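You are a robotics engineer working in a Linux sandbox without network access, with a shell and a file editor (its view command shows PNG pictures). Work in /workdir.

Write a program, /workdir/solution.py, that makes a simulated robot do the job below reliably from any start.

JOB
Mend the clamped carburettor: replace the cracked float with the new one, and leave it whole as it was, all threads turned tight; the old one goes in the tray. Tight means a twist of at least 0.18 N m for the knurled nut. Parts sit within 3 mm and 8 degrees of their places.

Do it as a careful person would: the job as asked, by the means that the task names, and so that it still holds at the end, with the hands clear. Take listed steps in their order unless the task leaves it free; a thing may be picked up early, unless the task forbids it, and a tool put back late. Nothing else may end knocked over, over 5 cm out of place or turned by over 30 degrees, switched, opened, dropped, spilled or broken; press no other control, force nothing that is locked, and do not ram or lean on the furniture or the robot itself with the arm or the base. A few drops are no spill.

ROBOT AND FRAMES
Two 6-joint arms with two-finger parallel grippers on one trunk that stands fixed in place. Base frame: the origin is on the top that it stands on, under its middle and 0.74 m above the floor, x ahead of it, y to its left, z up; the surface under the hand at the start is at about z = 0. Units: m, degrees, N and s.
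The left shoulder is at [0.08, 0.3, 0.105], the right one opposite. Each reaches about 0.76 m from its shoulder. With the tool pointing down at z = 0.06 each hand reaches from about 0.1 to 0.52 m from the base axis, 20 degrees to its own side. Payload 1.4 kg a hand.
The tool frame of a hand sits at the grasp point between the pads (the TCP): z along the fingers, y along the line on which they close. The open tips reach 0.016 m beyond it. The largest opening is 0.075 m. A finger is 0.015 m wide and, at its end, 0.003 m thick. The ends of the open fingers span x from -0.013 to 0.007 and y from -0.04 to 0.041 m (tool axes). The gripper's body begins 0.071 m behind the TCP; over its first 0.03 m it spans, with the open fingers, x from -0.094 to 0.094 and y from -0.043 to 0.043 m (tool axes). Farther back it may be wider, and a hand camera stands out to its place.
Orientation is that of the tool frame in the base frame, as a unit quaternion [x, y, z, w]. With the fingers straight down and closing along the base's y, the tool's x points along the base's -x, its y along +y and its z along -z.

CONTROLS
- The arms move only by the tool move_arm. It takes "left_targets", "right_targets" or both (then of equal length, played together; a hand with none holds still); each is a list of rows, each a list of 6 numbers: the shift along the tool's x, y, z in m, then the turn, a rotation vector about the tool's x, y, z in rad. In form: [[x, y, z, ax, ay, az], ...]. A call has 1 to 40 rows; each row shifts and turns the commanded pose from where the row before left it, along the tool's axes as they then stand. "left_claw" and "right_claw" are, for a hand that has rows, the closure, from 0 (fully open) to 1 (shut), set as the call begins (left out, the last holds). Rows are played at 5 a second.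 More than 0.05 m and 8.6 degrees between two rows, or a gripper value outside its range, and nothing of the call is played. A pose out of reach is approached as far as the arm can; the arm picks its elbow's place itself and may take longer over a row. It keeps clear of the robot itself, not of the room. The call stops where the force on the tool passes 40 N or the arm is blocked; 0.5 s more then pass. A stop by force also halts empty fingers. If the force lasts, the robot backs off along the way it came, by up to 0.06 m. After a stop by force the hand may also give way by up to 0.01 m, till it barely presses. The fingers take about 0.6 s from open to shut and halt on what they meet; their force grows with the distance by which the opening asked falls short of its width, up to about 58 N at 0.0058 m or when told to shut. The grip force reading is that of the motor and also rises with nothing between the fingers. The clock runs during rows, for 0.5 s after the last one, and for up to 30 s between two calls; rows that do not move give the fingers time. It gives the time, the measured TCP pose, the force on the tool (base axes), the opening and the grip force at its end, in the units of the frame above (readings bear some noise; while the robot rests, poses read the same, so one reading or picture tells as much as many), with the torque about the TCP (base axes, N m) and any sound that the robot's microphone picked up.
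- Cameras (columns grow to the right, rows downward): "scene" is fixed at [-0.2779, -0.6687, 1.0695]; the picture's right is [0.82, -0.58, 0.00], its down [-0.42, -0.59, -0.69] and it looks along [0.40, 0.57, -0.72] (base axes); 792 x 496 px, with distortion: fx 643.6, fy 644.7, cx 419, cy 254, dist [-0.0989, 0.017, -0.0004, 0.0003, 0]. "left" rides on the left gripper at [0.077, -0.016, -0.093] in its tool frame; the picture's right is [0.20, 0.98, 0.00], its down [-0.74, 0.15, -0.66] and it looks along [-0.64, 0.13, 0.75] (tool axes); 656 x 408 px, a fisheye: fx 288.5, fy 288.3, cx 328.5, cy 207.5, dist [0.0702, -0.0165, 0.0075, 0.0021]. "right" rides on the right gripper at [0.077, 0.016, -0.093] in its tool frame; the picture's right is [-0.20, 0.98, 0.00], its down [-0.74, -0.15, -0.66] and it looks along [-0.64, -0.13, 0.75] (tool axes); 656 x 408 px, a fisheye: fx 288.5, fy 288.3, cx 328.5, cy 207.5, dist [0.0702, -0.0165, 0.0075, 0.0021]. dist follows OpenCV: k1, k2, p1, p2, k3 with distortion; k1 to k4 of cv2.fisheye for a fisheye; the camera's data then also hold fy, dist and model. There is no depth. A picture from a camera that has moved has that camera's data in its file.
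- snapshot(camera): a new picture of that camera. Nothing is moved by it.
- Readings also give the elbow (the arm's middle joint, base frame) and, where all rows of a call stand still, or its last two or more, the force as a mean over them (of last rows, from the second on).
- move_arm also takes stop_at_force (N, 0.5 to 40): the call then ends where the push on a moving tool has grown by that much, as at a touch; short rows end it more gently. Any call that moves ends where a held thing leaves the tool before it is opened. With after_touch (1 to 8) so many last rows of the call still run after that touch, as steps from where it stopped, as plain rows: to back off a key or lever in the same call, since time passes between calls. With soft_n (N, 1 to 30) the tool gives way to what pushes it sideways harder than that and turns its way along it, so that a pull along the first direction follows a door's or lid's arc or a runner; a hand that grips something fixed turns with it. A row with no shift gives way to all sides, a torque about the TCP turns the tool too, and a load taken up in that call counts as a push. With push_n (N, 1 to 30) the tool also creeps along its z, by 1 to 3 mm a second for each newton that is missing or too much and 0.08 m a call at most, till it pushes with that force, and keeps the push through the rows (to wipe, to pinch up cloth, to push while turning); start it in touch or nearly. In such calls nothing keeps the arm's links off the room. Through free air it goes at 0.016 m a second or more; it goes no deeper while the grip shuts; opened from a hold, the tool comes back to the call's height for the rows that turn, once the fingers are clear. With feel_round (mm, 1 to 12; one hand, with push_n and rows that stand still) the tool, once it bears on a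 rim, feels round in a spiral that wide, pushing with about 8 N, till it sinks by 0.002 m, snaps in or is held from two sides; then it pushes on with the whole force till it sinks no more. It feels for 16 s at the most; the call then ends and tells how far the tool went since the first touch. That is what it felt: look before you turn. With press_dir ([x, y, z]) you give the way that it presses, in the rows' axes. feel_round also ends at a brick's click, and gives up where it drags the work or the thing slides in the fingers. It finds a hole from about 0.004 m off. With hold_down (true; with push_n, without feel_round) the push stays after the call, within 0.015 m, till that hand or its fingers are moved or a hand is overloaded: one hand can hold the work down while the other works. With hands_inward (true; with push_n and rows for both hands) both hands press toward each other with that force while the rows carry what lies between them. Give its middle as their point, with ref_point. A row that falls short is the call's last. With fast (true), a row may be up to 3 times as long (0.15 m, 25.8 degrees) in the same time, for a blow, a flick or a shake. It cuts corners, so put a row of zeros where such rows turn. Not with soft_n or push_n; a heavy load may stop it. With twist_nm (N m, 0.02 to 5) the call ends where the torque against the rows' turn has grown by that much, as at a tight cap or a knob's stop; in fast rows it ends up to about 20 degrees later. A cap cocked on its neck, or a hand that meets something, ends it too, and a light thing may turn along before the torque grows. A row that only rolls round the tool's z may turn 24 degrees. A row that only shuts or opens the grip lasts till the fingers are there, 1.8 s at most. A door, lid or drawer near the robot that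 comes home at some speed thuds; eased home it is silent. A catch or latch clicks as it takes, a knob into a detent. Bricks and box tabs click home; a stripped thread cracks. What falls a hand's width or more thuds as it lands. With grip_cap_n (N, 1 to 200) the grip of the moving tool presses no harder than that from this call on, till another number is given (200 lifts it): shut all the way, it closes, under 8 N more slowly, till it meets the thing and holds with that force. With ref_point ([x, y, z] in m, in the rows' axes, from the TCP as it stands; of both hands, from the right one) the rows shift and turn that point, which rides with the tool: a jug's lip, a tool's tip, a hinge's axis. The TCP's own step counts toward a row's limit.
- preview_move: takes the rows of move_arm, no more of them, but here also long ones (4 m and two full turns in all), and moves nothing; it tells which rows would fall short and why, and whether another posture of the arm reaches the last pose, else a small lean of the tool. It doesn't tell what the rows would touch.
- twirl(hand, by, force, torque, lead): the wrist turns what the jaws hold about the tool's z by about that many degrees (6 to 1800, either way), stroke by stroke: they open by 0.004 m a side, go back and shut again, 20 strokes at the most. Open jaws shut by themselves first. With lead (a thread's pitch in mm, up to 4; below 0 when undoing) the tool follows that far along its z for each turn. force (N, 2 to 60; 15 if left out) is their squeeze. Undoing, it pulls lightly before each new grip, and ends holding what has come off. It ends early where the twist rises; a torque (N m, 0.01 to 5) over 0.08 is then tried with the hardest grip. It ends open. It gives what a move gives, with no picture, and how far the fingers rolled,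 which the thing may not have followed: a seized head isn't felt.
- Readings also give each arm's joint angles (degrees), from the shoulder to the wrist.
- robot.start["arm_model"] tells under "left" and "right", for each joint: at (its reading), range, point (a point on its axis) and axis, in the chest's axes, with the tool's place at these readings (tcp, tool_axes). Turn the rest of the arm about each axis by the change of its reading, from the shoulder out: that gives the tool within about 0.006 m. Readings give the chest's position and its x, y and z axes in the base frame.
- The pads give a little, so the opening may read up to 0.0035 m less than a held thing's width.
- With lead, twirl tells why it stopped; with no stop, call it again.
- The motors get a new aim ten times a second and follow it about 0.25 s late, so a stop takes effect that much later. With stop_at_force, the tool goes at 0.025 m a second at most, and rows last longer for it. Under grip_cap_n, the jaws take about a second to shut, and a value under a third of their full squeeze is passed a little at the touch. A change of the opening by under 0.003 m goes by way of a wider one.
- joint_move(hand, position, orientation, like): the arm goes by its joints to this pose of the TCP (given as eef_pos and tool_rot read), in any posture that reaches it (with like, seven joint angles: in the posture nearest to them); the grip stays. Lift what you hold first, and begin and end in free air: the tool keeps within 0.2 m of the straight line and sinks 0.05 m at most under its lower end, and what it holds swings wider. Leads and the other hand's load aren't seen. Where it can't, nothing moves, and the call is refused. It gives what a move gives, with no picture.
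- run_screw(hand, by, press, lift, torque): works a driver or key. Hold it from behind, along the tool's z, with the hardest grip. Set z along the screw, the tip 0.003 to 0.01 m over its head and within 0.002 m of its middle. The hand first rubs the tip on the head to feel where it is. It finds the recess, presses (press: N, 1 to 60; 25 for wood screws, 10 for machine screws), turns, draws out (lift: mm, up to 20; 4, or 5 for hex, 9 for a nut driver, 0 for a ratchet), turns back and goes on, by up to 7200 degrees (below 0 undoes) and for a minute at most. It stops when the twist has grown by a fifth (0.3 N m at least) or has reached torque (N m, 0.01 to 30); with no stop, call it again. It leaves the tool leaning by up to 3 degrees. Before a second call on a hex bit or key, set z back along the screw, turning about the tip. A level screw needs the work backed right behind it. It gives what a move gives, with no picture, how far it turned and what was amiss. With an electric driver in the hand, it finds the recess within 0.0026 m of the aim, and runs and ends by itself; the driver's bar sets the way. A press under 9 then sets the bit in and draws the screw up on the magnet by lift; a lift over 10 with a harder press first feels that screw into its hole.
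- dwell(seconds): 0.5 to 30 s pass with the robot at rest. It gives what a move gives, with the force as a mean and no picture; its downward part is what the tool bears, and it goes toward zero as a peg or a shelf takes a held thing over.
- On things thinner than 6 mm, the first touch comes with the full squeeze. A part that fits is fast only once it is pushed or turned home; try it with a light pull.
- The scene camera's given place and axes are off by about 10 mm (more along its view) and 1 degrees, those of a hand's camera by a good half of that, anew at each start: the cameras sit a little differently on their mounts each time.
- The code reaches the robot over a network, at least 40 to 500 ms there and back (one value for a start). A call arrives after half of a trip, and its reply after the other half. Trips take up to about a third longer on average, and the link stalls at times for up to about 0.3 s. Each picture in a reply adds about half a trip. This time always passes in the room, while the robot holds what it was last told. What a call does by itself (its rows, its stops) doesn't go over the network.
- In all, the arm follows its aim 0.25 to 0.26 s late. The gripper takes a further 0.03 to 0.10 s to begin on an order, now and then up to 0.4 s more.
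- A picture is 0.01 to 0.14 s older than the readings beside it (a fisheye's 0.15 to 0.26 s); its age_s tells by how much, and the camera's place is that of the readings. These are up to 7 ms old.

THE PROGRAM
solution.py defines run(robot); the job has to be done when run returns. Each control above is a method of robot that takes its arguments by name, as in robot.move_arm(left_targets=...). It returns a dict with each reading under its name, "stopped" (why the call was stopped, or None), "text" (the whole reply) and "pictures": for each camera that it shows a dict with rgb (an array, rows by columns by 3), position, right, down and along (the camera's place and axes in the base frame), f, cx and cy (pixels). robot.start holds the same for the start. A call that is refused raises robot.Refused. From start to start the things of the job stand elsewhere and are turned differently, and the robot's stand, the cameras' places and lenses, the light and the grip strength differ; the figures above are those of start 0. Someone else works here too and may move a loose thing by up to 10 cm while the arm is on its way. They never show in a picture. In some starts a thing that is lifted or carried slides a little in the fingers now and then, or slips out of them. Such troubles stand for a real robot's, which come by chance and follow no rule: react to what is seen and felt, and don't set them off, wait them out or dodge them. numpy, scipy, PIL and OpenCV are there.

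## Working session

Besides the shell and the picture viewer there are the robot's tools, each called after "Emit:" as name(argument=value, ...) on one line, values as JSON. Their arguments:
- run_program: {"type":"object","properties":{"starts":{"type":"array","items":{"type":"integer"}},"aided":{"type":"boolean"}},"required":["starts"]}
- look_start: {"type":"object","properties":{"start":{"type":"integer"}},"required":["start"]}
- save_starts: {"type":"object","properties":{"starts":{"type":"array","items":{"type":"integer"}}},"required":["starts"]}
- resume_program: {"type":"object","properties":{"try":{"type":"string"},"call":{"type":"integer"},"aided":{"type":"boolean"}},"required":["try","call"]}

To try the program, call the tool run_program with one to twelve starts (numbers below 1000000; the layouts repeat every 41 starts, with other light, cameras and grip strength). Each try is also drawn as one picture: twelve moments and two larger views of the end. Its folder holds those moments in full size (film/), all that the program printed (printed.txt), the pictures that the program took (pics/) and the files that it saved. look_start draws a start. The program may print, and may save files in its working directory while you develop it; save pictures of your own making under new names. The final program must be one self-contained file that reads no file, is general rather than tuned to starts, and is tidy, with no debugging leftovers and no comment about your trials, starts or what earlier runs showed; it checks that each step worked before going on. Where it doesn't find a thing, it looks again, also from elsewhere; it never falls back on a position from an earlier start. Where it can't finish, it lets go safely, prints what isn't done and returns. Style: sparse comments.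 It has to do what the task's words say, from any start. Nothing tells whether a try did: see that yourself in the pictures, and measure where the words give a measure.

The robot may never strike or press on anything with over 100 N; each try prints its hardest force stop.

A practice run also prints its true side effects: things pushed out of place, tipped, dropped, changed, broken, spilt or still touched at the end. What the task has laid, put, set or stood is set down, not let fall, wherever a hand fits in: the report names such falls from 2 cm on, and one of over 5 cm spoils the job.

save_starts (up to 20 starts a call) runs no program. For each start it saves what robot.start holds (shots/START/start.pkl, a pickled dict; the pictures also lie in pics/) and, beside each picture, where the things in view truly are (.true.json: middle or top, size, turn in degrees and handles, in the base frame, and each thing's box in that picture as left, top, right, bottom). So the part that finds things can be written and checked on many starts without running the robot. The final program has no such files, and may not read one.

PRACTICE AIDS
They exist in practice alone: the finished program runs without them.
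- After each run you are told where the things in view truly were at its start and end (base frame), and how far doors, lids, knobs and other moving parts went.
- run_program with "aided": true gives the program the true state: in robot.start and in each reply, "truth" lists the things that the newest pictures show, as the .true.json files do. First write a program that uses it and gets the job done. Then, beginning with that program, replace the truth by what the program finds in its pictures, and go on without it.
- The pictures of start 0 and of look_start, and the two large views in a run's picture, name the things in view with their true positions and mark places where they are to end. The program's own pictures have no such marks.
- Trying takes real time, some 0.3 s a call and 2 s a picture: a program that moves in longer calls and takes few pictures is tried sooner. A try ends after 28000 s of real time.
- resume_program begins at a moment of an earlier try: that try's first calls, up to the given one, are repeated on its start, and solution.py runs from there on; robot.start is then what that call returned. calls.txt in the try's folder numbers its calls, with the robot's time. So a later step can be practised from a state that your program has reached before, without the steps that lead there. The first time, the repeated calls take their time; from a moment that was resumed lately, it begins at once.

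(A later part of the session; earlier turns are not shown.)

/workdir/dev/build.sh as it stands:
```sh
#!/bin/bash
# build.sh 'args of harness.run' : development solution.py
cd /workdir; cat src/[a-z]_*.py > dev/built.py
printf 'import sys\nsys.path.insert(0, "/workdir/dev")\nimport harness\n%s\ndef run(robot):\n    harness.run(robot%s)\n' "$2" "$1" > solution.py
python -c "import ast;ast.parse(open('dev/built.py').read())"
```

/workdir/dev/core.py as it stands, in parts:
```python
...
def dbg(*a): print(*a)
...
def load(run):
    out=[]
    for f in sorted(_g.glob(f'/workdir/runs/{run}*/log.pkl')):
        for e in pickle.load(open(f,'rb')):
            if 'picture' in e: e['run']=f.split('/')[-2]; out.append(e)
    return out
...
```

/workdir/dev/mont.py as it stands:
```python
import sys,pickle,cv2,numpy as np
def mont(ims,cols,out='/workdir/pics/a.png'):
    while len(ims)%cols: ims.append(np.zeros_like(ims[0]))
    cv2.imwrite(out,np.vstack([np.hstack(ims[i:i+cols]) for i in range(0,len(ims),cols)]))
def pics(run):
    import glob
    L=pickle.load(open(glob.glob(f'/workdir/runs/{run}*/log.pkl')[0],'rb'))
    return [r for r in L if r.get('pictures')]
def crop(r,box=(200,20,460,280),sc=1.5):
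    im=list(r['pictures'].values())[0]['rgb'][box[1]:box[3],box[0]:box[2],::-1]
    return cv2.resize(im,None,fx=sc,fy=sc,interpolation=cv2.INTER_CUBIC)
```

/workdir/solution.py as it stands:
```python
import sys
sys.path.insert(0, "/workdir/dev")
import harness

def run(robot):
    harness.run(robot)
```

Emit:
run_program(starts=[61,6], aided=true)

```text
start 61: the program ran to its end; ended at 552 s after 211 calls; force stops 0; side effects: none; picture: runs/021_start61/film.png
truly, at the start (base frame, m): clamped carburettor middle [0.146, 0.043, 0.053], turned -58.0 degrees; new float middle [0.248, 0.197, 0.011], turned -26.0 degrees; float cup middle [0.146, 0.043, 0.083], turned -58.0 degrees; knurled nut middle [0.146, 0.043, 0.107], turned -58.0 degrees; scrap top [0.178, -0.145, 0.004], turned -84.0 degrees; idle screw middle [0.483, -0.252, 0.079], turned to 180.0 degrees (shut 0.0, open 540.0); choke knob middle [0.448, -0.218, 0.054], slid to 0.0 (shut 0.0, open 0.013); throttle lever middle [0.47, -0.243, 0.047], turned to -0.0 degrees (shut 0.0, open 75.0); carburettor leaflet middle [0.429, 0.351, 0.133], turned -89.0 degrees; stripped carburettor middle [0.493, -0.208, 0.046], turned -70.0 degrees; oily cotton waste middle [0.367, -0.134, 0.016]; float pin middle [0.553, -0.324, 0.001], turned -37.0 degrees; jet needle middle [0.57, -0.289, 0.001], turned -44.0 degrees; big screwdriver middle [0.307, -0.361, 0.013], turned 33.0 degrees; fallen leaf middle [0.484, -0.452, 0.001], turned -120.0 degrees; float bowl middle [0.572, -0.396, 0.02], turned -48.0 degrees
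truly, at the end (base frame, m): clamped carburettor middle [0.146, 0.043, 0.053], turned -58.0 degrees; float cup middle [0.145, 0.043, 0.083], turned -60.0 degrees; knurled nut middle [0.146, 0.043, 0.107], turned 67.0 degrees; cracked float middle [0.179, -0.146, 0.015], turned -2.0 degrees; scrap top [0.178, -0.145, 0.004], turned -84.0 degrees; big screwdriver middle [0.307, -0.361, 0.013], turned 33.0 degrees; sweet wrapper middle [0.233, 0.559, 0.0], its own corners [[0.211, 0.556, 0.0], [0.249, 0.545, 0.0], [0.255, 0.562, 0.0], [0.216, 0.574, 0.0]], 100% lying open; carburettor leaflet middle [0.429, 0.351, 0.133], turned -89.0 degrees; tray middle [0.178, -0.145, 0.012], turned -84.0 degrees; choke knob middle [0.448, -0.218, 0.054], slid to 0.0 (shut 0.0, open 0.013); idle screw middle [0.483, -0.252, 0.079], turned to 180.0 degrees (shut 0.0, open 540.0); throttle lever middle [0.47, -0.243, 0.047], turned to -0.0 degrees (shut 0.0, open 75.0); fallen leaf middle [0.484, -0.452, 0.001], turned -120.0 degrees; oily cotton waste middle [0.367, -0.134, 0.016]; pilot jet middle [0.495, -0.215, 0.083], turned -70.0 degrees; stripped carburettor middle [0.493, -0.208, 0.046], turned -70.0 degrees
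truly, parts that move: idle screw turns from 0 (shut) to 540 (open) degrees: 180 at the start, 180 to 180 on the way, 180 at the end; choke knob slides from 0 (shut) to 13 (open) mm: 0 at the start, 0 to 0 on the way, 0 at the end; throttle lever turns from 0 (shut) to 75 (open) degrees: -0 at the start, -0 to -0 on the way, -0 at the end
[136] Trying again: the thread did not catch.
[144] Trying again: the thread did not catch.
[208] The nut took a twist of 0.36 N m.
[211] FINISHED
real 513.5672361850739 robot 551.7

start 6: the program ran to its end; ended at 517 s after 198 calls; force stops 0; side effects: none; picture: runs/021_start6/film.png
truly, at the start (base frame, m): clamped carburettor middle [0.15, 0.038, 0.053], turned -136.0 degrees; new float middle [0.323, 0.087, 0.011], turned 27.0 degrees; float cup middle [0.15, 0.038, 0.083], turned -136.0 degrees; knurled nut middle [0.15, 0.038, 0.107], turned -136.0 degrees; scrap top [0.174, -0.133, 0.004], turned -89.0 degrees; idle screw middle [0.483, -0.252, 0.079], turned to 180.0 degrees (shut 0.0, open 540.0); choke knob middle [0.448, -0.218, 0.054], slid to 0.0 (shut 0.0, open 0.013); throttle lever middle [0.47, -0.243, 0.047], turned to -0.0 degrees (shut 0.0, open 75.0); carburettor leaflet middle [0.412, 0.364, 0.133], turned -101.0 degrees; stripped carburettor middle [0.493, -0.208, 0.046], turned -70.0 degrees; oily cotton waste middle [0.367, -0.134, 0.016]; float pin middle [0.553, -0.324, 0.001], turned -37.0 degrees; jet needle middle [0.57, -0.289, 0.001], turned -44.0 degrees; big screwdriver middle [0.307, -0.361, 0.013], turned 33.0 degrees; fallen leaf middle [0.484, -0.452, 0.001], turned -120.0 degrees; float bowl middle [0.572, -0.396, 0.02], turned -48.0 degrees
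truly, at the end (base frame, m): clamped carburettor middle [0.15, 0.038, 0.053], turned -136.0 degrees; float cup middle [0.15, 0.038, 0.083], turned -130.0 degrees; knurled nut middle [0.15, 0.038, 0.107], turned -42.0 degrees; cracked float middle [0.175, -0.131, 0.015], turned -153.0 degrees; scrap top [0.174, -0.133, 0.004], turned -89.0 degrees; big screwdriver middle [0.307, -0.361, 0.013], turned 33.0 degrees; pebble middle [0.212, 0.547, 0.002], turned -40.0 degrees; sweet wrapper middle [0.233, 0.559, 0.0], its own corners [[0.211, 0.556, 0.0], [0.249, 0.545, 0.0], [0.255, 0.562, 0.0], [0.216, 0.574, 0.0]], 100% lying open; carburettor leaflet middle [0.412, 0.364, 0.133], turned -101.0 degrees; tray middle [0.174, -0.133, 0.012], turned -89.0 degrees; choke knob middle [0.448, -0.218, 0.054], slid to 0.0 (shut 0.0, open 0.013); idle screw middle [0.483, -0.252, 0.079], turned to 180.0 degrees (shut 0.0, open 540.0); throttle lever middle [0.47, -0.243, 0.047], turned to -0.0 degrees (shut 0.0, open 75.0); oily cotton waste middle [0.367, -0.134, 0.016]; pilot jet middle [0.495, -0.215, 0.083], turned -70.0 degrees; stripped carburettor middle [0.493, -0.208, 0.046], turned -70.0 degrees
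truly, parts that move: idle screw turns from 0 (shut) to 540 (open) degrees: 180 at the start, 180 to 180 on the way, 180 at the end; choke knob slides from 0 (shut) to 13 (open) mm: 0 at the start, 0 to 0 on the way, 0 at the end; throttle lever turns from 0 (shut) to 75 (open) degrees: -0 at the start, -0 to -0 on the way, -0 at the end
[195] The nut took a twist of 0.38 N m.
[198] FINISHED
real 476.91209506988525 robot 516.9
```

```bash
cd /workdir/runs; f(){ echo "== $1"; grep -v -E 'stroke|shut nut' $1/dbg.txt | cut -c1-170 | awk -F'[][ ]' -v a=$2 -v b=$3 '($2>=a && $2<=b)' | grep -v -E 'leaflet'; }; f 021_start61 4 10 | grep -v plates; f 021_start61 124 156; grep -h -E 'HELD|checkpoint 4|lower' 021_*/dbg.txt | cut -c1-100; cd ..; dev/build.sh ', ck=("021_start61",4), stop=0, extra=x4.drops(["nut","nut","cup","new","nut","cup"])' 'import x4'
```

```text
== 021_start61
[5 14]   truth new[248, 197, 0] float[146, 43, 66] knurl[146, 43, 99] tray[178, -145, 0]
[5 14] plate 0.709 [0.14 0.04] 120.0
[5 14] carb fit 3 0.86 [0.84 0.76 0.94] 298
[5 14] carb [0.15 0.06] 120.394 [-0.    0.04  0.01  1.81  1.71  0.04]
[5 14] hints [(np.float32(0.92), array([0.27, 0.22])), (np.float32(0.48), array([0.2 , 0.03])), (np.float32(0.29), array([ 0.41, -0.11])), (np.float32(0.26), array([0.07,
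[7 20]   truth new[248, 197, 0] float[146, 43, 66] knurl[146, 43, 99] tray[178, -145, 0]
[7 20] spot new float 1.0 [0.77 0.57] 121 [236.12 206.93  12.93] [ 0.01 -0.    1.  ] 0.711
[7 20] spot new float 0.51 [0.32 0.  ] 58 [343.48 182.85  27.38] [ 0. -0.  1.] 0.259
[7 20] spot new float 0.43 [0.71 0.  ] 24 [358.24 349.48  17.22] [-0.  0.  1.] 0.0
[7 20] == checkpoint 1
[7 20] ===== unscrew the nut real 20
[9 27]   truth new[248, 197, 0] float[146, 43, 66] knurl[146, 43, 99] tray[178, -145, 0]
[9 27] carb fit 3 0.83 [1.   0.6  0.91] 424
[9 27] sight left moved [-3.79  3.5   0.37] offsets [ 1.6  -2.72  2.67 -0.1   3.02  1.34]
[9 27] gauge nut 0.829 82 [-0.   -0.   -0.18] 0.829
== 021_start61
[125 313]   truth float[145, 43, 66] knurl[275, 102, 0] tray[178, -145, 0]
[125 313] spot nut 1.0 [0.95] 77 [269.29 113.26   7.81] [-0. -0.  1.] 0.948
[126 316] near nut miss [-0.73 -1.26 -0.49]
[127 318] grasp nut miss [-1.19  0.45 -0.5 ] [ 0.4  0.2 -0.1]
[130 327]   truth float[145, 43, 66] knurl[149, 47, 126] crack[179, -146, 4] tray[178, -145, 0]
[130 327] grip nut [0.97 0.98 0.46 0.41] [-2.6   0.06 19.81] [ 1.3   0.06 -1.34  0.07  6.6  -0.  ]
[130 327] carb fit 2 0.9 [0.87 0.91 0.9 ] 370
[130 327] sight left moved [4.66 3.49 2.24] offsets [-1.88 -2.37  2.31 -0.49  0.69 -2.08]
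[130 327]   HELD ERR nut tool axes [-1.06 -0.32  0.12]
[131 330] align [-0.89 -1.25] 0.724
[132 332] align [-1.12  0.06] -0.494
[133 334] align [-0.81 -0.36] 0.504
[134 337] nut down [ -1.46   0.5  105.4 ] [ 1.1 -1.8  3.8]
[136 344] pull 11.413 [ 0.8 -0.6 -0.6]
[136 344] >>> Trying again: the thread did not catch.
[138 352]   truth float[145, 43, 66] knurl[143, 41, 123]T12 crack[179, -146, 4] tray[178, -145, 0]
[138 352] grip nut [0.84 0.88 0.43 0.25] [-1.47 -0.22 16.81] [-1.15 -0.28  2.99  0.33 -9.06  0.  ]
[138 352] carb fit 2 0.9 [1.   0.87 0.9 ] 345
[138 352] sight left moved [-0.93  0.04 -0.27] offsets [-1.85 -2.68  2.71 -0.81  0.48 -2.12]
[138 352]   HELD ERR nut tool axes [-0.52 -0.2  -5.03]
[139 356] align [ 0.44 -1.46] -2.477
[140 358] align [-2.49  0.59] -2.225
[141 361] align [-0.66 -0.5 ] -0.621
[142 363] nut down [ -1.56  -1.   107.61] [ 1.1 -0.7  5.6]
[144 370] pull 11.6 [ 0.6 -0.8  0.5]
[144 370] >>> Trying again: the thread did not catch.
[146 378]   truth float[145, 43, 66] knurl[145, 45, 125]T2 crack[179, -146, 4] tray[178, -145, 0]
[146 378] grip nut [1.   0.4  0.46 0.37] [-5.86 -0.04 17.31] [ 4.39  0.18 -0.51 -0.22  3.99  0.  ]
[146 378] carb fit 2 0.89 [0.87 0.88 0.9 ] 366
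[146 378] sight left moved [ 0.25  0.12 -0.4 ] offsets [-1.92 -2.67  2.79 -0.93  0.47 -2.43]
[146 378]   HELD ERR nut tool axes [-2.33 -0.43 -0.18]
[147 380] align [-2.11 -0.99] 0.19
[148 383] align [-1.19 -0.78] 0.265
[149 385] align [-1.26 -0.54] 0.688
[150 388] nut down [ -1.77   0.32 105.03] [ 1.  -0.6  5.3]
[152 395] pull 0.73 [  3.8   2.1 -11.4]
[156 405]   truth float[145, 43, 66] knurl[146, 43, 105] crack[179, -146, 4] tray[178, -145, 0]
[156 405] carb fit 3 0.91 [0.98 0.87 0.9 ] 416
[156 405] sight left moved [-0.52 -0.71  0.33] offsets [-1.44 -2.75  2.71 -0.95  0.92 -1.92]
[156 405] gauge nut 0.798 84 [-0.    0.    5.41] 0.798
[50 148]   HELD ERR nut tool axes [-1.41  0.39  0.33]
[53 161] lower -0.009 height -1.335 [-1.  -1.9  9.3]
[62 181]   HELD ERR cup tool axes [-0.12  0.52  1.  ]
[65 192] lower -0.009 height -3.148 [-0.8  0.1  5.6]
[75 215]   HELD ERR cracked float tool axes [-1.09  0.47  0.06]
[80 230] lower -0.009 height 2.182 [-1.1 -0.6 10.7]
[84 235] == checkpoint 4
[94 262]   HELD ERR new float tool axes [-0.96  0.38  0.66]
[111 302]   HELD ERR cup tool axes [-0.35  0.08 -2.11]
[113 305]   HELD ERR cup tool axes [-0.06  0.3   0.83]
[129 338]   HELD ERR nut tool axes [-1.12 -0.19 -0.11]
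[50 142]   HELD ERR nut tool axes [-1.31 -0.1  -0.01]
[53 154] lower -0.009 height 2.352 [-1.3 -1.7  8.8]
[62 172]   HELD ERR cup tool axes [-1.99  0.37  1.44]
[65 183] lower -0.009 height -4.187 [0.  0.5 5.7]
[74 203]   HELD ERR cracked float tool axes [-0.45  0.14 -0.75]
[79 216] lower -0.009 height 1.029 [ 0.6 -2.7  5.2]
[83 221] == checkpoint 4
[92 244]   HELD ERR new float tool axes [-1.15 -0.34 -0.21]
[110 285]   HELD ERR cup tool axes [-1.97  0.45  1.06]
[112 288]   HELD ERR cup tool axes [-1.75  0.5   1.89]
[130 327]   HELD ERR nut tool axes [-1.06 -0.32  0.12]
[138 352]   HELD ERR nut tool axes [-0.52 -0.2  -5.03]
[146 378]   HELD ERR nut tool axes [-2.33 -0.43 -0.18]
```

Emit:
resume_program(try="021_start61", call=84, aided=true)

```text
start 61: the program ran to its end; ended at 652 s after 135 calls; force stops 1, the hardest at 40 N; side effects: none; picture: runs/022_start61/film.png
truly, at the start (base frame, m): clamped carburettor middle [0.146, 0.043, 0.053], turned -58.0 degrees; new float middle [0.248, 0.197, 0.011], turned -26.0 degrees; float cup middle [0.146, 0.043, 0.083], turned -58.0 degrees; knurled nut middle [0.146, 0.043, 0.107], turned -58.0 degrees; scrap top [0.178, -0.145, 0.004], turned -84.0 degrees; idle screw middle [0.483, -0.252, 0.079], turned to 180.0 degrees (shut 0.0, open 540.0); choke knob middle [0.448, -0.218, 0.054], slid to 0.0 (shut 0.0, open 0.013); throttle lever middle [0.47, -0.243, 0.047], turned to -0.0 degrees (shut 0.0, open 75.0); carburettor leaflet middle [0.429, 0.351, 0.133], turned -89.0 degrees; stripped carburettor middle [0.493, -0.208, 0.046], turned -70.0 degrees; oily cotton waste middle [0.367, -0.134, 0.016]; float pin middle [0.553, -0.324, 0.001], turned -37.0 degrees; jet needle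 middle [0.57, -0.289, 0.001], turned -44.0 degrees; big screwdriver middle [0.307, -0.361, 0.013], turned 33.0 degrees; fallen leaf middle [0.484, -0.452, 0.001], turned -120.0 degrees; float bowl middle [0.572, -0.396, 0.02], turned -48.0 degrees
truly, at the end (base frame, m): clamped carburettor middle [0.146, 0.043, 0.053], turned -58.0 degrees; new float middle [0.226, 0.189, 0.011], turned -163.0 degrees; float cup middle [0.248, 0.318, 0.017], turned -40.0 degrees; cracked float middle [0.179, -0.146, 0.015], turned -2.0 degrees; big screwdriver middle [0.307, -0.361, 0.013], turned 33.0 degrees; carburettor leaflet middle [0.52, 0.338, 0.133], turned -70.0 degrees; tray middle [0.178, -0.145, 0.012], turned -84.0 degrees; pebble middle [0.212, 0.547, 0.002], turned -40.0 degrees; sweet wrapper middle [0.233, 0.559, 0.0], its own corners [[0.211, 0.556, 0.0], [0.249, 0.545, 0.0], [0.255, 0.562, 0.0], [0.216, 0.574, 0.0]], 100% lying open; choke knob middle [0.448, -0.218, 0.054], slid to 0.0 (shut 0.0, open 0.013); throttle lever middle [0.47, -0.243, 0.047], turned to -0.0 degrees (shut 0.0, open 75.0); idle screw middle [0.483, -0.252, 0.079], turned to 180.0 degrees (shut 0.0, open 540.0); oily cotton waste middle [0.367, -0.134, 0.016]; fallen leaf middle [0.484, -0.452, 0.001], turned -120.0 degrees; pilot jet middle [0.495, -0.215, 0.083], turned -70.0 degrees; stripped carburettor middle [0.493, -0.208, 0.046], turned -70.0 degrees
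truly, parts that move: idle screw turns from 0 (shut) to 540 (open) degrees: 180 at the start, 180 to 180 on the way, 180 at the end; choke knob slides from 0 (shut) to 13 (open) mm: 0 at the start, 0 to 0 on the way, 0 at the end; throttle lever turns from 0 (shut) to 75 (open) degrees: -0 at the start, -0 to -0 on the way, -0 at the end
[84] Trying again: the arm was held up.
[98] Trying again: the arm was held up.
[108] Trying again: the arm was held up.
[120] Trying again: the nut was not where it had been.
[124] Trying again: the nut has been moved.
[132] Trying again: the nut was not where it had been.
[134] Trying again: the nut is out of the left hand's reach.
[141] Trying again: the nut has been moved.
[144] Trying again: the arm was held up.
[144] RESULT nut GAVE UP too many tries went wrong
[170] RESULT cup calls 156 170 ([0.248, 0.317, 0.017], 0)
[193] RESULT new calls 179 193 ([0.226, 0.189, 0.011], 180)
[218] RESULT cup calls 202 218 ([0.248, 0.318, 0.017], 0)
[218] FINISHED
real 335.06476640701294 robot 651.6
```

```bash
cd /workdir/dev; cat > t23.py <<'E'
from core import *
import re,sys
num=lambda s:np.array([float(x) for x in s.split()])
for f in sorted(sum([_g.glob(f'/workdir/runs/{r}*/dbg.txt') for r in sys.argv[1:]],[])):
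    run=f.split('/')[-2]; L={e['n']:e for e in pickle.load(open(f.replace('dbg.txt','log.pkl'),'rb'))}; st={}
    for l in open(f):
        n=int(l[1:].split()[0]) if l[0]=='[' else 0
        m=re.search(r'HELD ERR nut tool axes \[(.*)\]',l)
        if m: st['err']=num(m[1]); st['e']=L[n]
        m=re.search(r'grip nut \[[^\]]*\] \[([^\]]*)\]',l)
        if m: st['grip']=num(m[1])
        m=re.search(r'nut down \[([^\]]*)\] \[(.*)\]',l)
        if m: st['down']=num(m[1]); st['F']=num(m[2])
        m=re.search(r'pull ([-\d.]+)',l)
        if m and 'down' in st:
            R=st['e']['tool'][:3,:3]; true=st['down'][:2]-(R@st['err'])[:2]; ecc=(R@np.r_[st['grip'][:2]-st['err'][:2]*0+[1,0],0])[:2]
            a=-np.linspace(0,200,21)*DEG; z=complex(*true)-complex(*ecc)+complex(*ecc)*np.exp(1j*a)
            t=[t for t in st['e']['truth'] if t['name']=='knurled nut'][0]
            print(run,n,'CAUGHT' if float(m[1])<3 else 'missed','off %.1f'%np.hypot(*true),'tool',(np.r_[true,0]@R)[:2],'ecc %.1f'%np.hypot(*ecc),'min %.1f'%np.abs(z).min(),'tilt',t['tilt'],'z',st['down'][2],'F',st['F'][2]); del st['down']
E
python t23.py 017 018 021
```

```text
Traceback (most recent call last):
  File "/workdir/dev/t23.py", line 4, in <module>
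    for f in sorted(sum([_g.glob(f'/workdir/runs/{r}*/dbg.txt') for r in sys.argv[1:]],[])):
                         ^^
NameError: name '_g' is not defined
```

```bash
cd /workdir/dev; sed -i 's/^import re,sys/import re,sys,glob as _g/' t23.py; python t23.py 017 018 021 | cut -c1-120; grep -v -E 'spot|plates|leaflet' ../runs/022_start61/dbg.txt | cut -c1-190 | sed -n 1,75p
```

```text
017_start1 135 CAUGHT off 0.4 tool [ 0.28 -0.24] ecc 0.1 min 0.2 tilt 1 z 104.85 F 5.0
017_start17 147 CAUGHT off 0.6 tool [-0.55  0.08] ecc 1.9 min 0.6 tilt 1 z 103.91 F 2.0
017_start27 143 CAUGHT off 1.2 tool [0.92 0.77] ecc 1.3 min 1.2 tilt 1 z 103.9 F 4.9
017_start3 133 CAUGHT off 2.6 tool [ 2.41 -1.07] ecc 0.8 min 2.6 tilt 2 z 103.41 F 4.0
017_start30 126 CAUGHT off 0.7 tool [-0.68 -0.3 ] ecc 1.2 min 0.7 tilt 2 z 103.67 F 3.3
017_start33 124 CAUGHT off 1.0 tool [1.   0.14] ecc 1.3 min 1.0 tilt 1 z 104.05 F 4.5
017_start7 129 CAUGHT off 0.5 tool [-0.42  0.17] ecc 0.7 min 0.5 tilt 2 z 106.02 F 6.4
017_start9 127 CAUGHT off 0.1 tool [0.07 0.07] ecc 1.6 min 0.1 tilt 0 z 104.93 F 2.7
018_start11 131 CAUGHT off 1.8 tool [-1.67  0.6 ] ecc 0.3 min 1.7 tilt 0 z 103.86 F 5.8
018_start15 174 CAUGHT off 1.2 tool [ 0.06 -1.22] ecc 0.9 min 0.8 tilt 0 z 105.2 F 4.3
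018_start18 138 CAUGHT off 2.0 tool [-1.96 -0.22] ecc 3.2 min 2.0 tilt 1 z 104.02 F 3.3
018_start2 153 CAUGHT off 1.5 tool [ 1.46 -0.1 ] ecc 0.4 min 0.7 tilt 1 z 103.78 F 4.0
018_start21 136 CAUGHT off 1.8 tool [-1.8  0.4] ecc 1.7 min 1.8 tilt 1 z 104.82 F 2.4
018_start3 155 CAUGHT off 0.6 tool [ 0.58 -0.12] ecc 3.1 min 0.6 tilt 0 z 104.61 F 5.7
018_start32 133 CAUGHT off 0.2 tool [-0.23 -0.04] ecc 1.4 min 0.2 tilt 1 z 105.72 F 4.4
018_start35 142 missed off 1.2 tool [1.11 0.42] ecc 0.2 min 1.2 tilt 179 z 104.99 F 3.9
018_start35 149 missed off 1.7 tool [ 1.66 -0.38] ecc 0.4 min 1.7 tilt 179 z 104.95 F 4.3
018_start35 156 missed off 2.0 tool [1.94 0.59] ecc 0.1 min 1.9 tilt 177 z 104.93 F 3.2
018_start35 162 missed off 2.2 tool [2.13 0.68] ecc 0.6 min 1.1 tilt 176 z 105.43 F 6.7
018_start35 170 missed off 1.2 tool [ 0.98 -0.66] ecc 0.7 min 0.1 tilt 176 z 105.94 F 5.0
018_start35 178 missed off 1.9 tool [1.4  1.23] ecc 1.6 min 1.7 tilt 175 z 105.53 F 5.2
018_start35 186 missed off 2.2 tool [ 1.82 -1.24] ecc 1.9 min 0.7 tilt 175 z 106.05 F 5.1
018_start4 130 CAUGHT off 0.4 tool [ 0.13 -0.34] ecc 1.3 min 0.1 tilt 2 z 105.09 F 8.3
018_start6 135 missed off 5.0 tool [5.03 0.33] ecc 0.5 min 5.0 tilt 1 z 104.1 F 6.0
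018_start6 141 missed off 5.3 tool [ 4.97 -1.71] ecc 0.3 min 4.7 tilt 7 z 103.41 F 3.2
018_start6 147 missed off 6.6 tool [ 5.64 -3.4 ] ecc 0.3 min 6.2 tilt 7 z 102.95 F 3.7
018_start6 153 missed off 6.7 tool [ 6.16 -2.59] ecc 0.2 min 6.4 tilt 7 z 102.52 F 4.2
018_start6 160 CAUGHT off 7.4 tool [ 6.61 -3.3 ] ecc 0.2 min 7.1 tilt 7 z 102.51 F 3.4
018_start8 136 CAUGHT off 1.1 tool [-0.64 -0.85] ecc 1.1 min 0.8 tilt 3 z 104.58 F 2.1
021_start6 135 CAUGHT off 0.8 tool [ 0.4 -0.7] ecc 2.2 min 0.3 tilt 1 z 104.86 F 4.9
021_start61 136 missed off 2.6 tool [2.08 1.47] ecc 1.6 min 2.3 tilt 1 z 105.4 F 3.8
021_start61 144 missed off 2.3 tool [2.33 0.16] ecc 0.5 min 2.3 tilt 12 z 107.61 F 5.6
021_start61 152 CAUGHT off 4.0 tool [3.72 1.57] ecc 4.9 min 3.9 tilt 2 z 105.03 F 5.3
[84 229] REPLY move_arm None {'left hand out of reach, approached as far as the arm can': 'row 2 (row 2: joint 4 at its end (1 is at the shoulder); short by 0.008 m and 1.0 degrees)'} widths
[84 229] >>> Trying again: the arm was held up.
[88 234]   truth new[248, 197, 0] float[248, 319, 0] knurl[275, 102, 0] crack[179, -146, 4] tray[178, -145, 0]
[88 234] plan nut -11.436 0.0 [-0.  0.  1.]
[90 238]   truth new[248, 197, 0] float[248, 319, 0] knurl[275, 102, 0] tray[178, -145, 0]
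[91 241] near nut miss [-0.16 -0.91 -0.75]
[92 243] grasp nut miss [ 0.04 -0.42 -0.78] [ 0.5 -0.9 -0.1]
[93 246] shut nut 0.025
[95 256] REPLY move_arm None {'heard': 'thud'} widths 0.075 0.075
[95 256] #### DROP nut [0.14 0.14] 0.126 23.173
[97 260]   truth new[248, 197, 0] float[248, 319, 0] knurl[22, 59, 0] tray[178, -145, 0]
[97 260] plan nut -135.843 0.0 [-0.4  -0.39  0.83]
[98 268] REPLY move_arm None {'left hand out of reach, approached as far as the arm can': "row 11 (row 11: the arm would meet the robot's body; short by 0.009 m and 4.0 degrees)"} widths 0.0
[98 268] >>> Trying again: the arm was held up.
[103 284]   truth new[248, 197, 0] float[248, 319, 0] knurl[22, 59, 0] crack[179, -146, 4] tray[178, -145, 0]
[103 284] plate 0.666 [0.14 0.08] 120.0
[103 284] carb fit 0 0.91 [0.76 1.   0.91] 286
[103 284] sight right moved [14.02 -6.56  2.74] offsets [-2.61  5.31 -6.88  7.39  0.51  0.95]
[105 288]   truth new[248, 197, 0] float[248, 319, 0] knurl[22, 59, 0] crack[179, -146, 4] tray[178, -145, 0]
[107 298] hints [(np.float32(0.29), array([ 0.37, -0.37])), (np.float32(0.28), array([ 0.39, -0.17]))]
[108 305] REPLY move_arm None {'left hand out of reach, approached as far as the arm can': "row 26 (row 26: the arm would meet the robot's body; short by 0.01 m and 3.0 degrees)"} widths 0.0
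[108 305] >>> Trying again: the arm was held up.
[112 314] hints [(np.float32(0.29), array([ 0.37, -0.37])), (np.float32(0.26), array([ 0.39, -0.17]))]
[114 318]   truth new[248, 197, 0] float[248, 319, 0] crack[179, -146, 4] tray[178, -145, 0]
[116 325]   truth new[248, 197, 0] float[248, 319, 0] crack[179, -146, 4] tray[178, -145, 0]
[118 331] hints [(np.float32(0.28), array([ 0.37, -0.37])), (np.float32(0.26), array([ 0.39, -0.17]))]
[120 337]   truth new[248, 197, 0] float[248, 319, 0] crack[179, -146, 4] tray[178, -145, 0]
[120 337] >>> Trying again: the nut was not where it had been.
[122 342]   truth new[248, 197, 0] float[248, 319, 0] crack[179, -146, 4] tray[178, -145, 0]
[122 342] plan nut 0.475 0.0 [0.6  0.01 0.8 ]
[124 349]   truth float[248, 319, 0] crack[179, -146, 4] tray[178, -145, 0]
[124 349] >>> Trying again: the nut has been moved.
[126 353]   truth new[248, 197, 0] float[248, 319, 0] crack[179, -146, 4] tray[178, -145, 0]
[128 360] hints [(np.float32(0.28), array([ 0.37, -0.37])), (np.float32(0.26), array([ 0.39, -0.17]))]
[130 366]   truth new[248, 197, 0] float[248, 319, 0] crack[179, -146, 4] tray[178, -145, 0]
[132 371]   truth new[248, 197, 0] float[248, 319, 0] crack[179, -146, 4] tray[178, -145, 0]
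[132 371] >>> Trying again: the nut was not where it had been.
[134 377]   truth new[248, 197, 0] float[248, 319, 0] knurl[22, 59, 0] crack[179, -146, 4] tray[178, -145, 0]
[134 377] >>> Trying again: the nut is out of the left hand's reach.
[137 392]   truth new[248, 197, 0] float[248, 319, 0] knurl[22, 59, 0] crack[179, -146, 4] tray[178, -145, 0]
[137 392] plan nut -28.079 0.0 [ 0.88 -0.47  0.03]
[139 405]   truth new[248, 197, 0] float[248, 319, 0] knurl[22, 59, 0] crack[179, -146, 4] tray[178, -145, 0]
[139 405] plan nut 120.3 0.0 [ 0.5  -0.86  0.14]
[141 420]   truth new[248, 197, 0] float[248, 319, 0] knurl[22, 59, 0] crack[179, -146, 4] tray[178, -145, 0]
[141 420] >>> Trying again: the nut has been moved.
[143 425]   truth new[248, 197, 0] float[248, 319, 0] knurl[22, 59, 0] crack[179, -146, 4] tray[178, -145, 0]
[143 425] plan nut -26.252 0.0 [-0.9   0.44 -0.  ]
[144 436] REPLY move_arm stopped in row 20 (right hand): the force on the tool passed its limit at 40 N (the readings are from after the stop); the commanded pose is now the measured one {'s
[144 436] >>> Trying again: the arm was held up.
[144 436] >>> RESULT nut GAVE UP too many tries went wrong
[145 439] REPLY move_arm None {'stops so far': '1, the hardest at 40 N'} widths 0.075 0.075
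[146 440] REPLY joint_move None {'stops so far': '1, the hardest at 40 N'} widths 0.075 0.075
[147 448] REPLY move_arm None {'stops so far': '1, the hardest at 40 N'} widths 0.075 0.075
[148 451] REPLY move_arm None {'stops so far': '1, the hardest at 40 N'} widths 0.075 0.075
[149 451]   truth new[248, 197, 0] float[248, 319, 0] knurl[22, 59, 0] crack[179, -146, 4] tray[178, -145, 0]
[149 451] plan cup 7.26 0.0 [0. 0. 1.]
[150 455] REPLY move_arm None {'stops so far': '1, the hardest at 40 N'} widths 0.075 0.075
[151 455]   truth new[248, 197, 0] float[248, 319, 0] knurl[22, 59, 0] crack[179, -146, 4] tray[178, -145, 0]
[152 458] REPLY move_arm None {'stops so far': '1, the hardest at 40 N'} widths 0.075 0.075
[152 458] near cup miss [0.41 0.1  0.41]
[153 460] REPLY move_arm None {'stops so far': '1, the hardest at 40 N'} widths 0.075 0.075
[153 460] grasp cup miss [-0.04  0.28 -0.35] [ 0.   1.5 -0.6]
[154 463] REPLY move_arm None {'stops so far': '1, the hardest at 40 N'} widths 0.051 0.075
[154 463] shut cup 0.051
[155 471] REPLY move_arm None {'stops so far': '1, the hardest at 40 N'} widths 0.051 0.075
[156 473] REPLY move_arm None {'heard': 'thud', 'stops so far': '1, the hardest at 40 N'} widths 0.074 0.075
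[156 473] #### DROP cup [0.24 0.08] 0.121 18.368
[157 477] REPLY move_arm None {'stops so far': '1, the hardest at 40 N'} widths 0.074 0.075
[158 477]   truth new[248, 197, 0] float[245, 60, 0] knurl[22, 59, 0] crack[179, -146, 4] tray[178, -145, 0]
[158 477] plan cup 8.808 0.0 [-0. -0.  1.]
[159 489] REPLY move_arm None {'stops so far': '1, the hardest at 40 N'} widths 0.074 0.075
[160 489]   truth new[248, 197, 0] float[245, 60, 0] knurl[22, 59, 0] crack[179, -146, 4] tray[178, -145, 0]
[161 494] REPLY move_arm None {'stops so far': '1, the hardest at 40 N'} widths 0.074 0.075
[161 494] near cup miss [ 1.66 -0.1   0.42]
[162 496] REPLY move_arm None {'stops so far': '1, the hardest at 40 N'} widths 0.074 0.075
```

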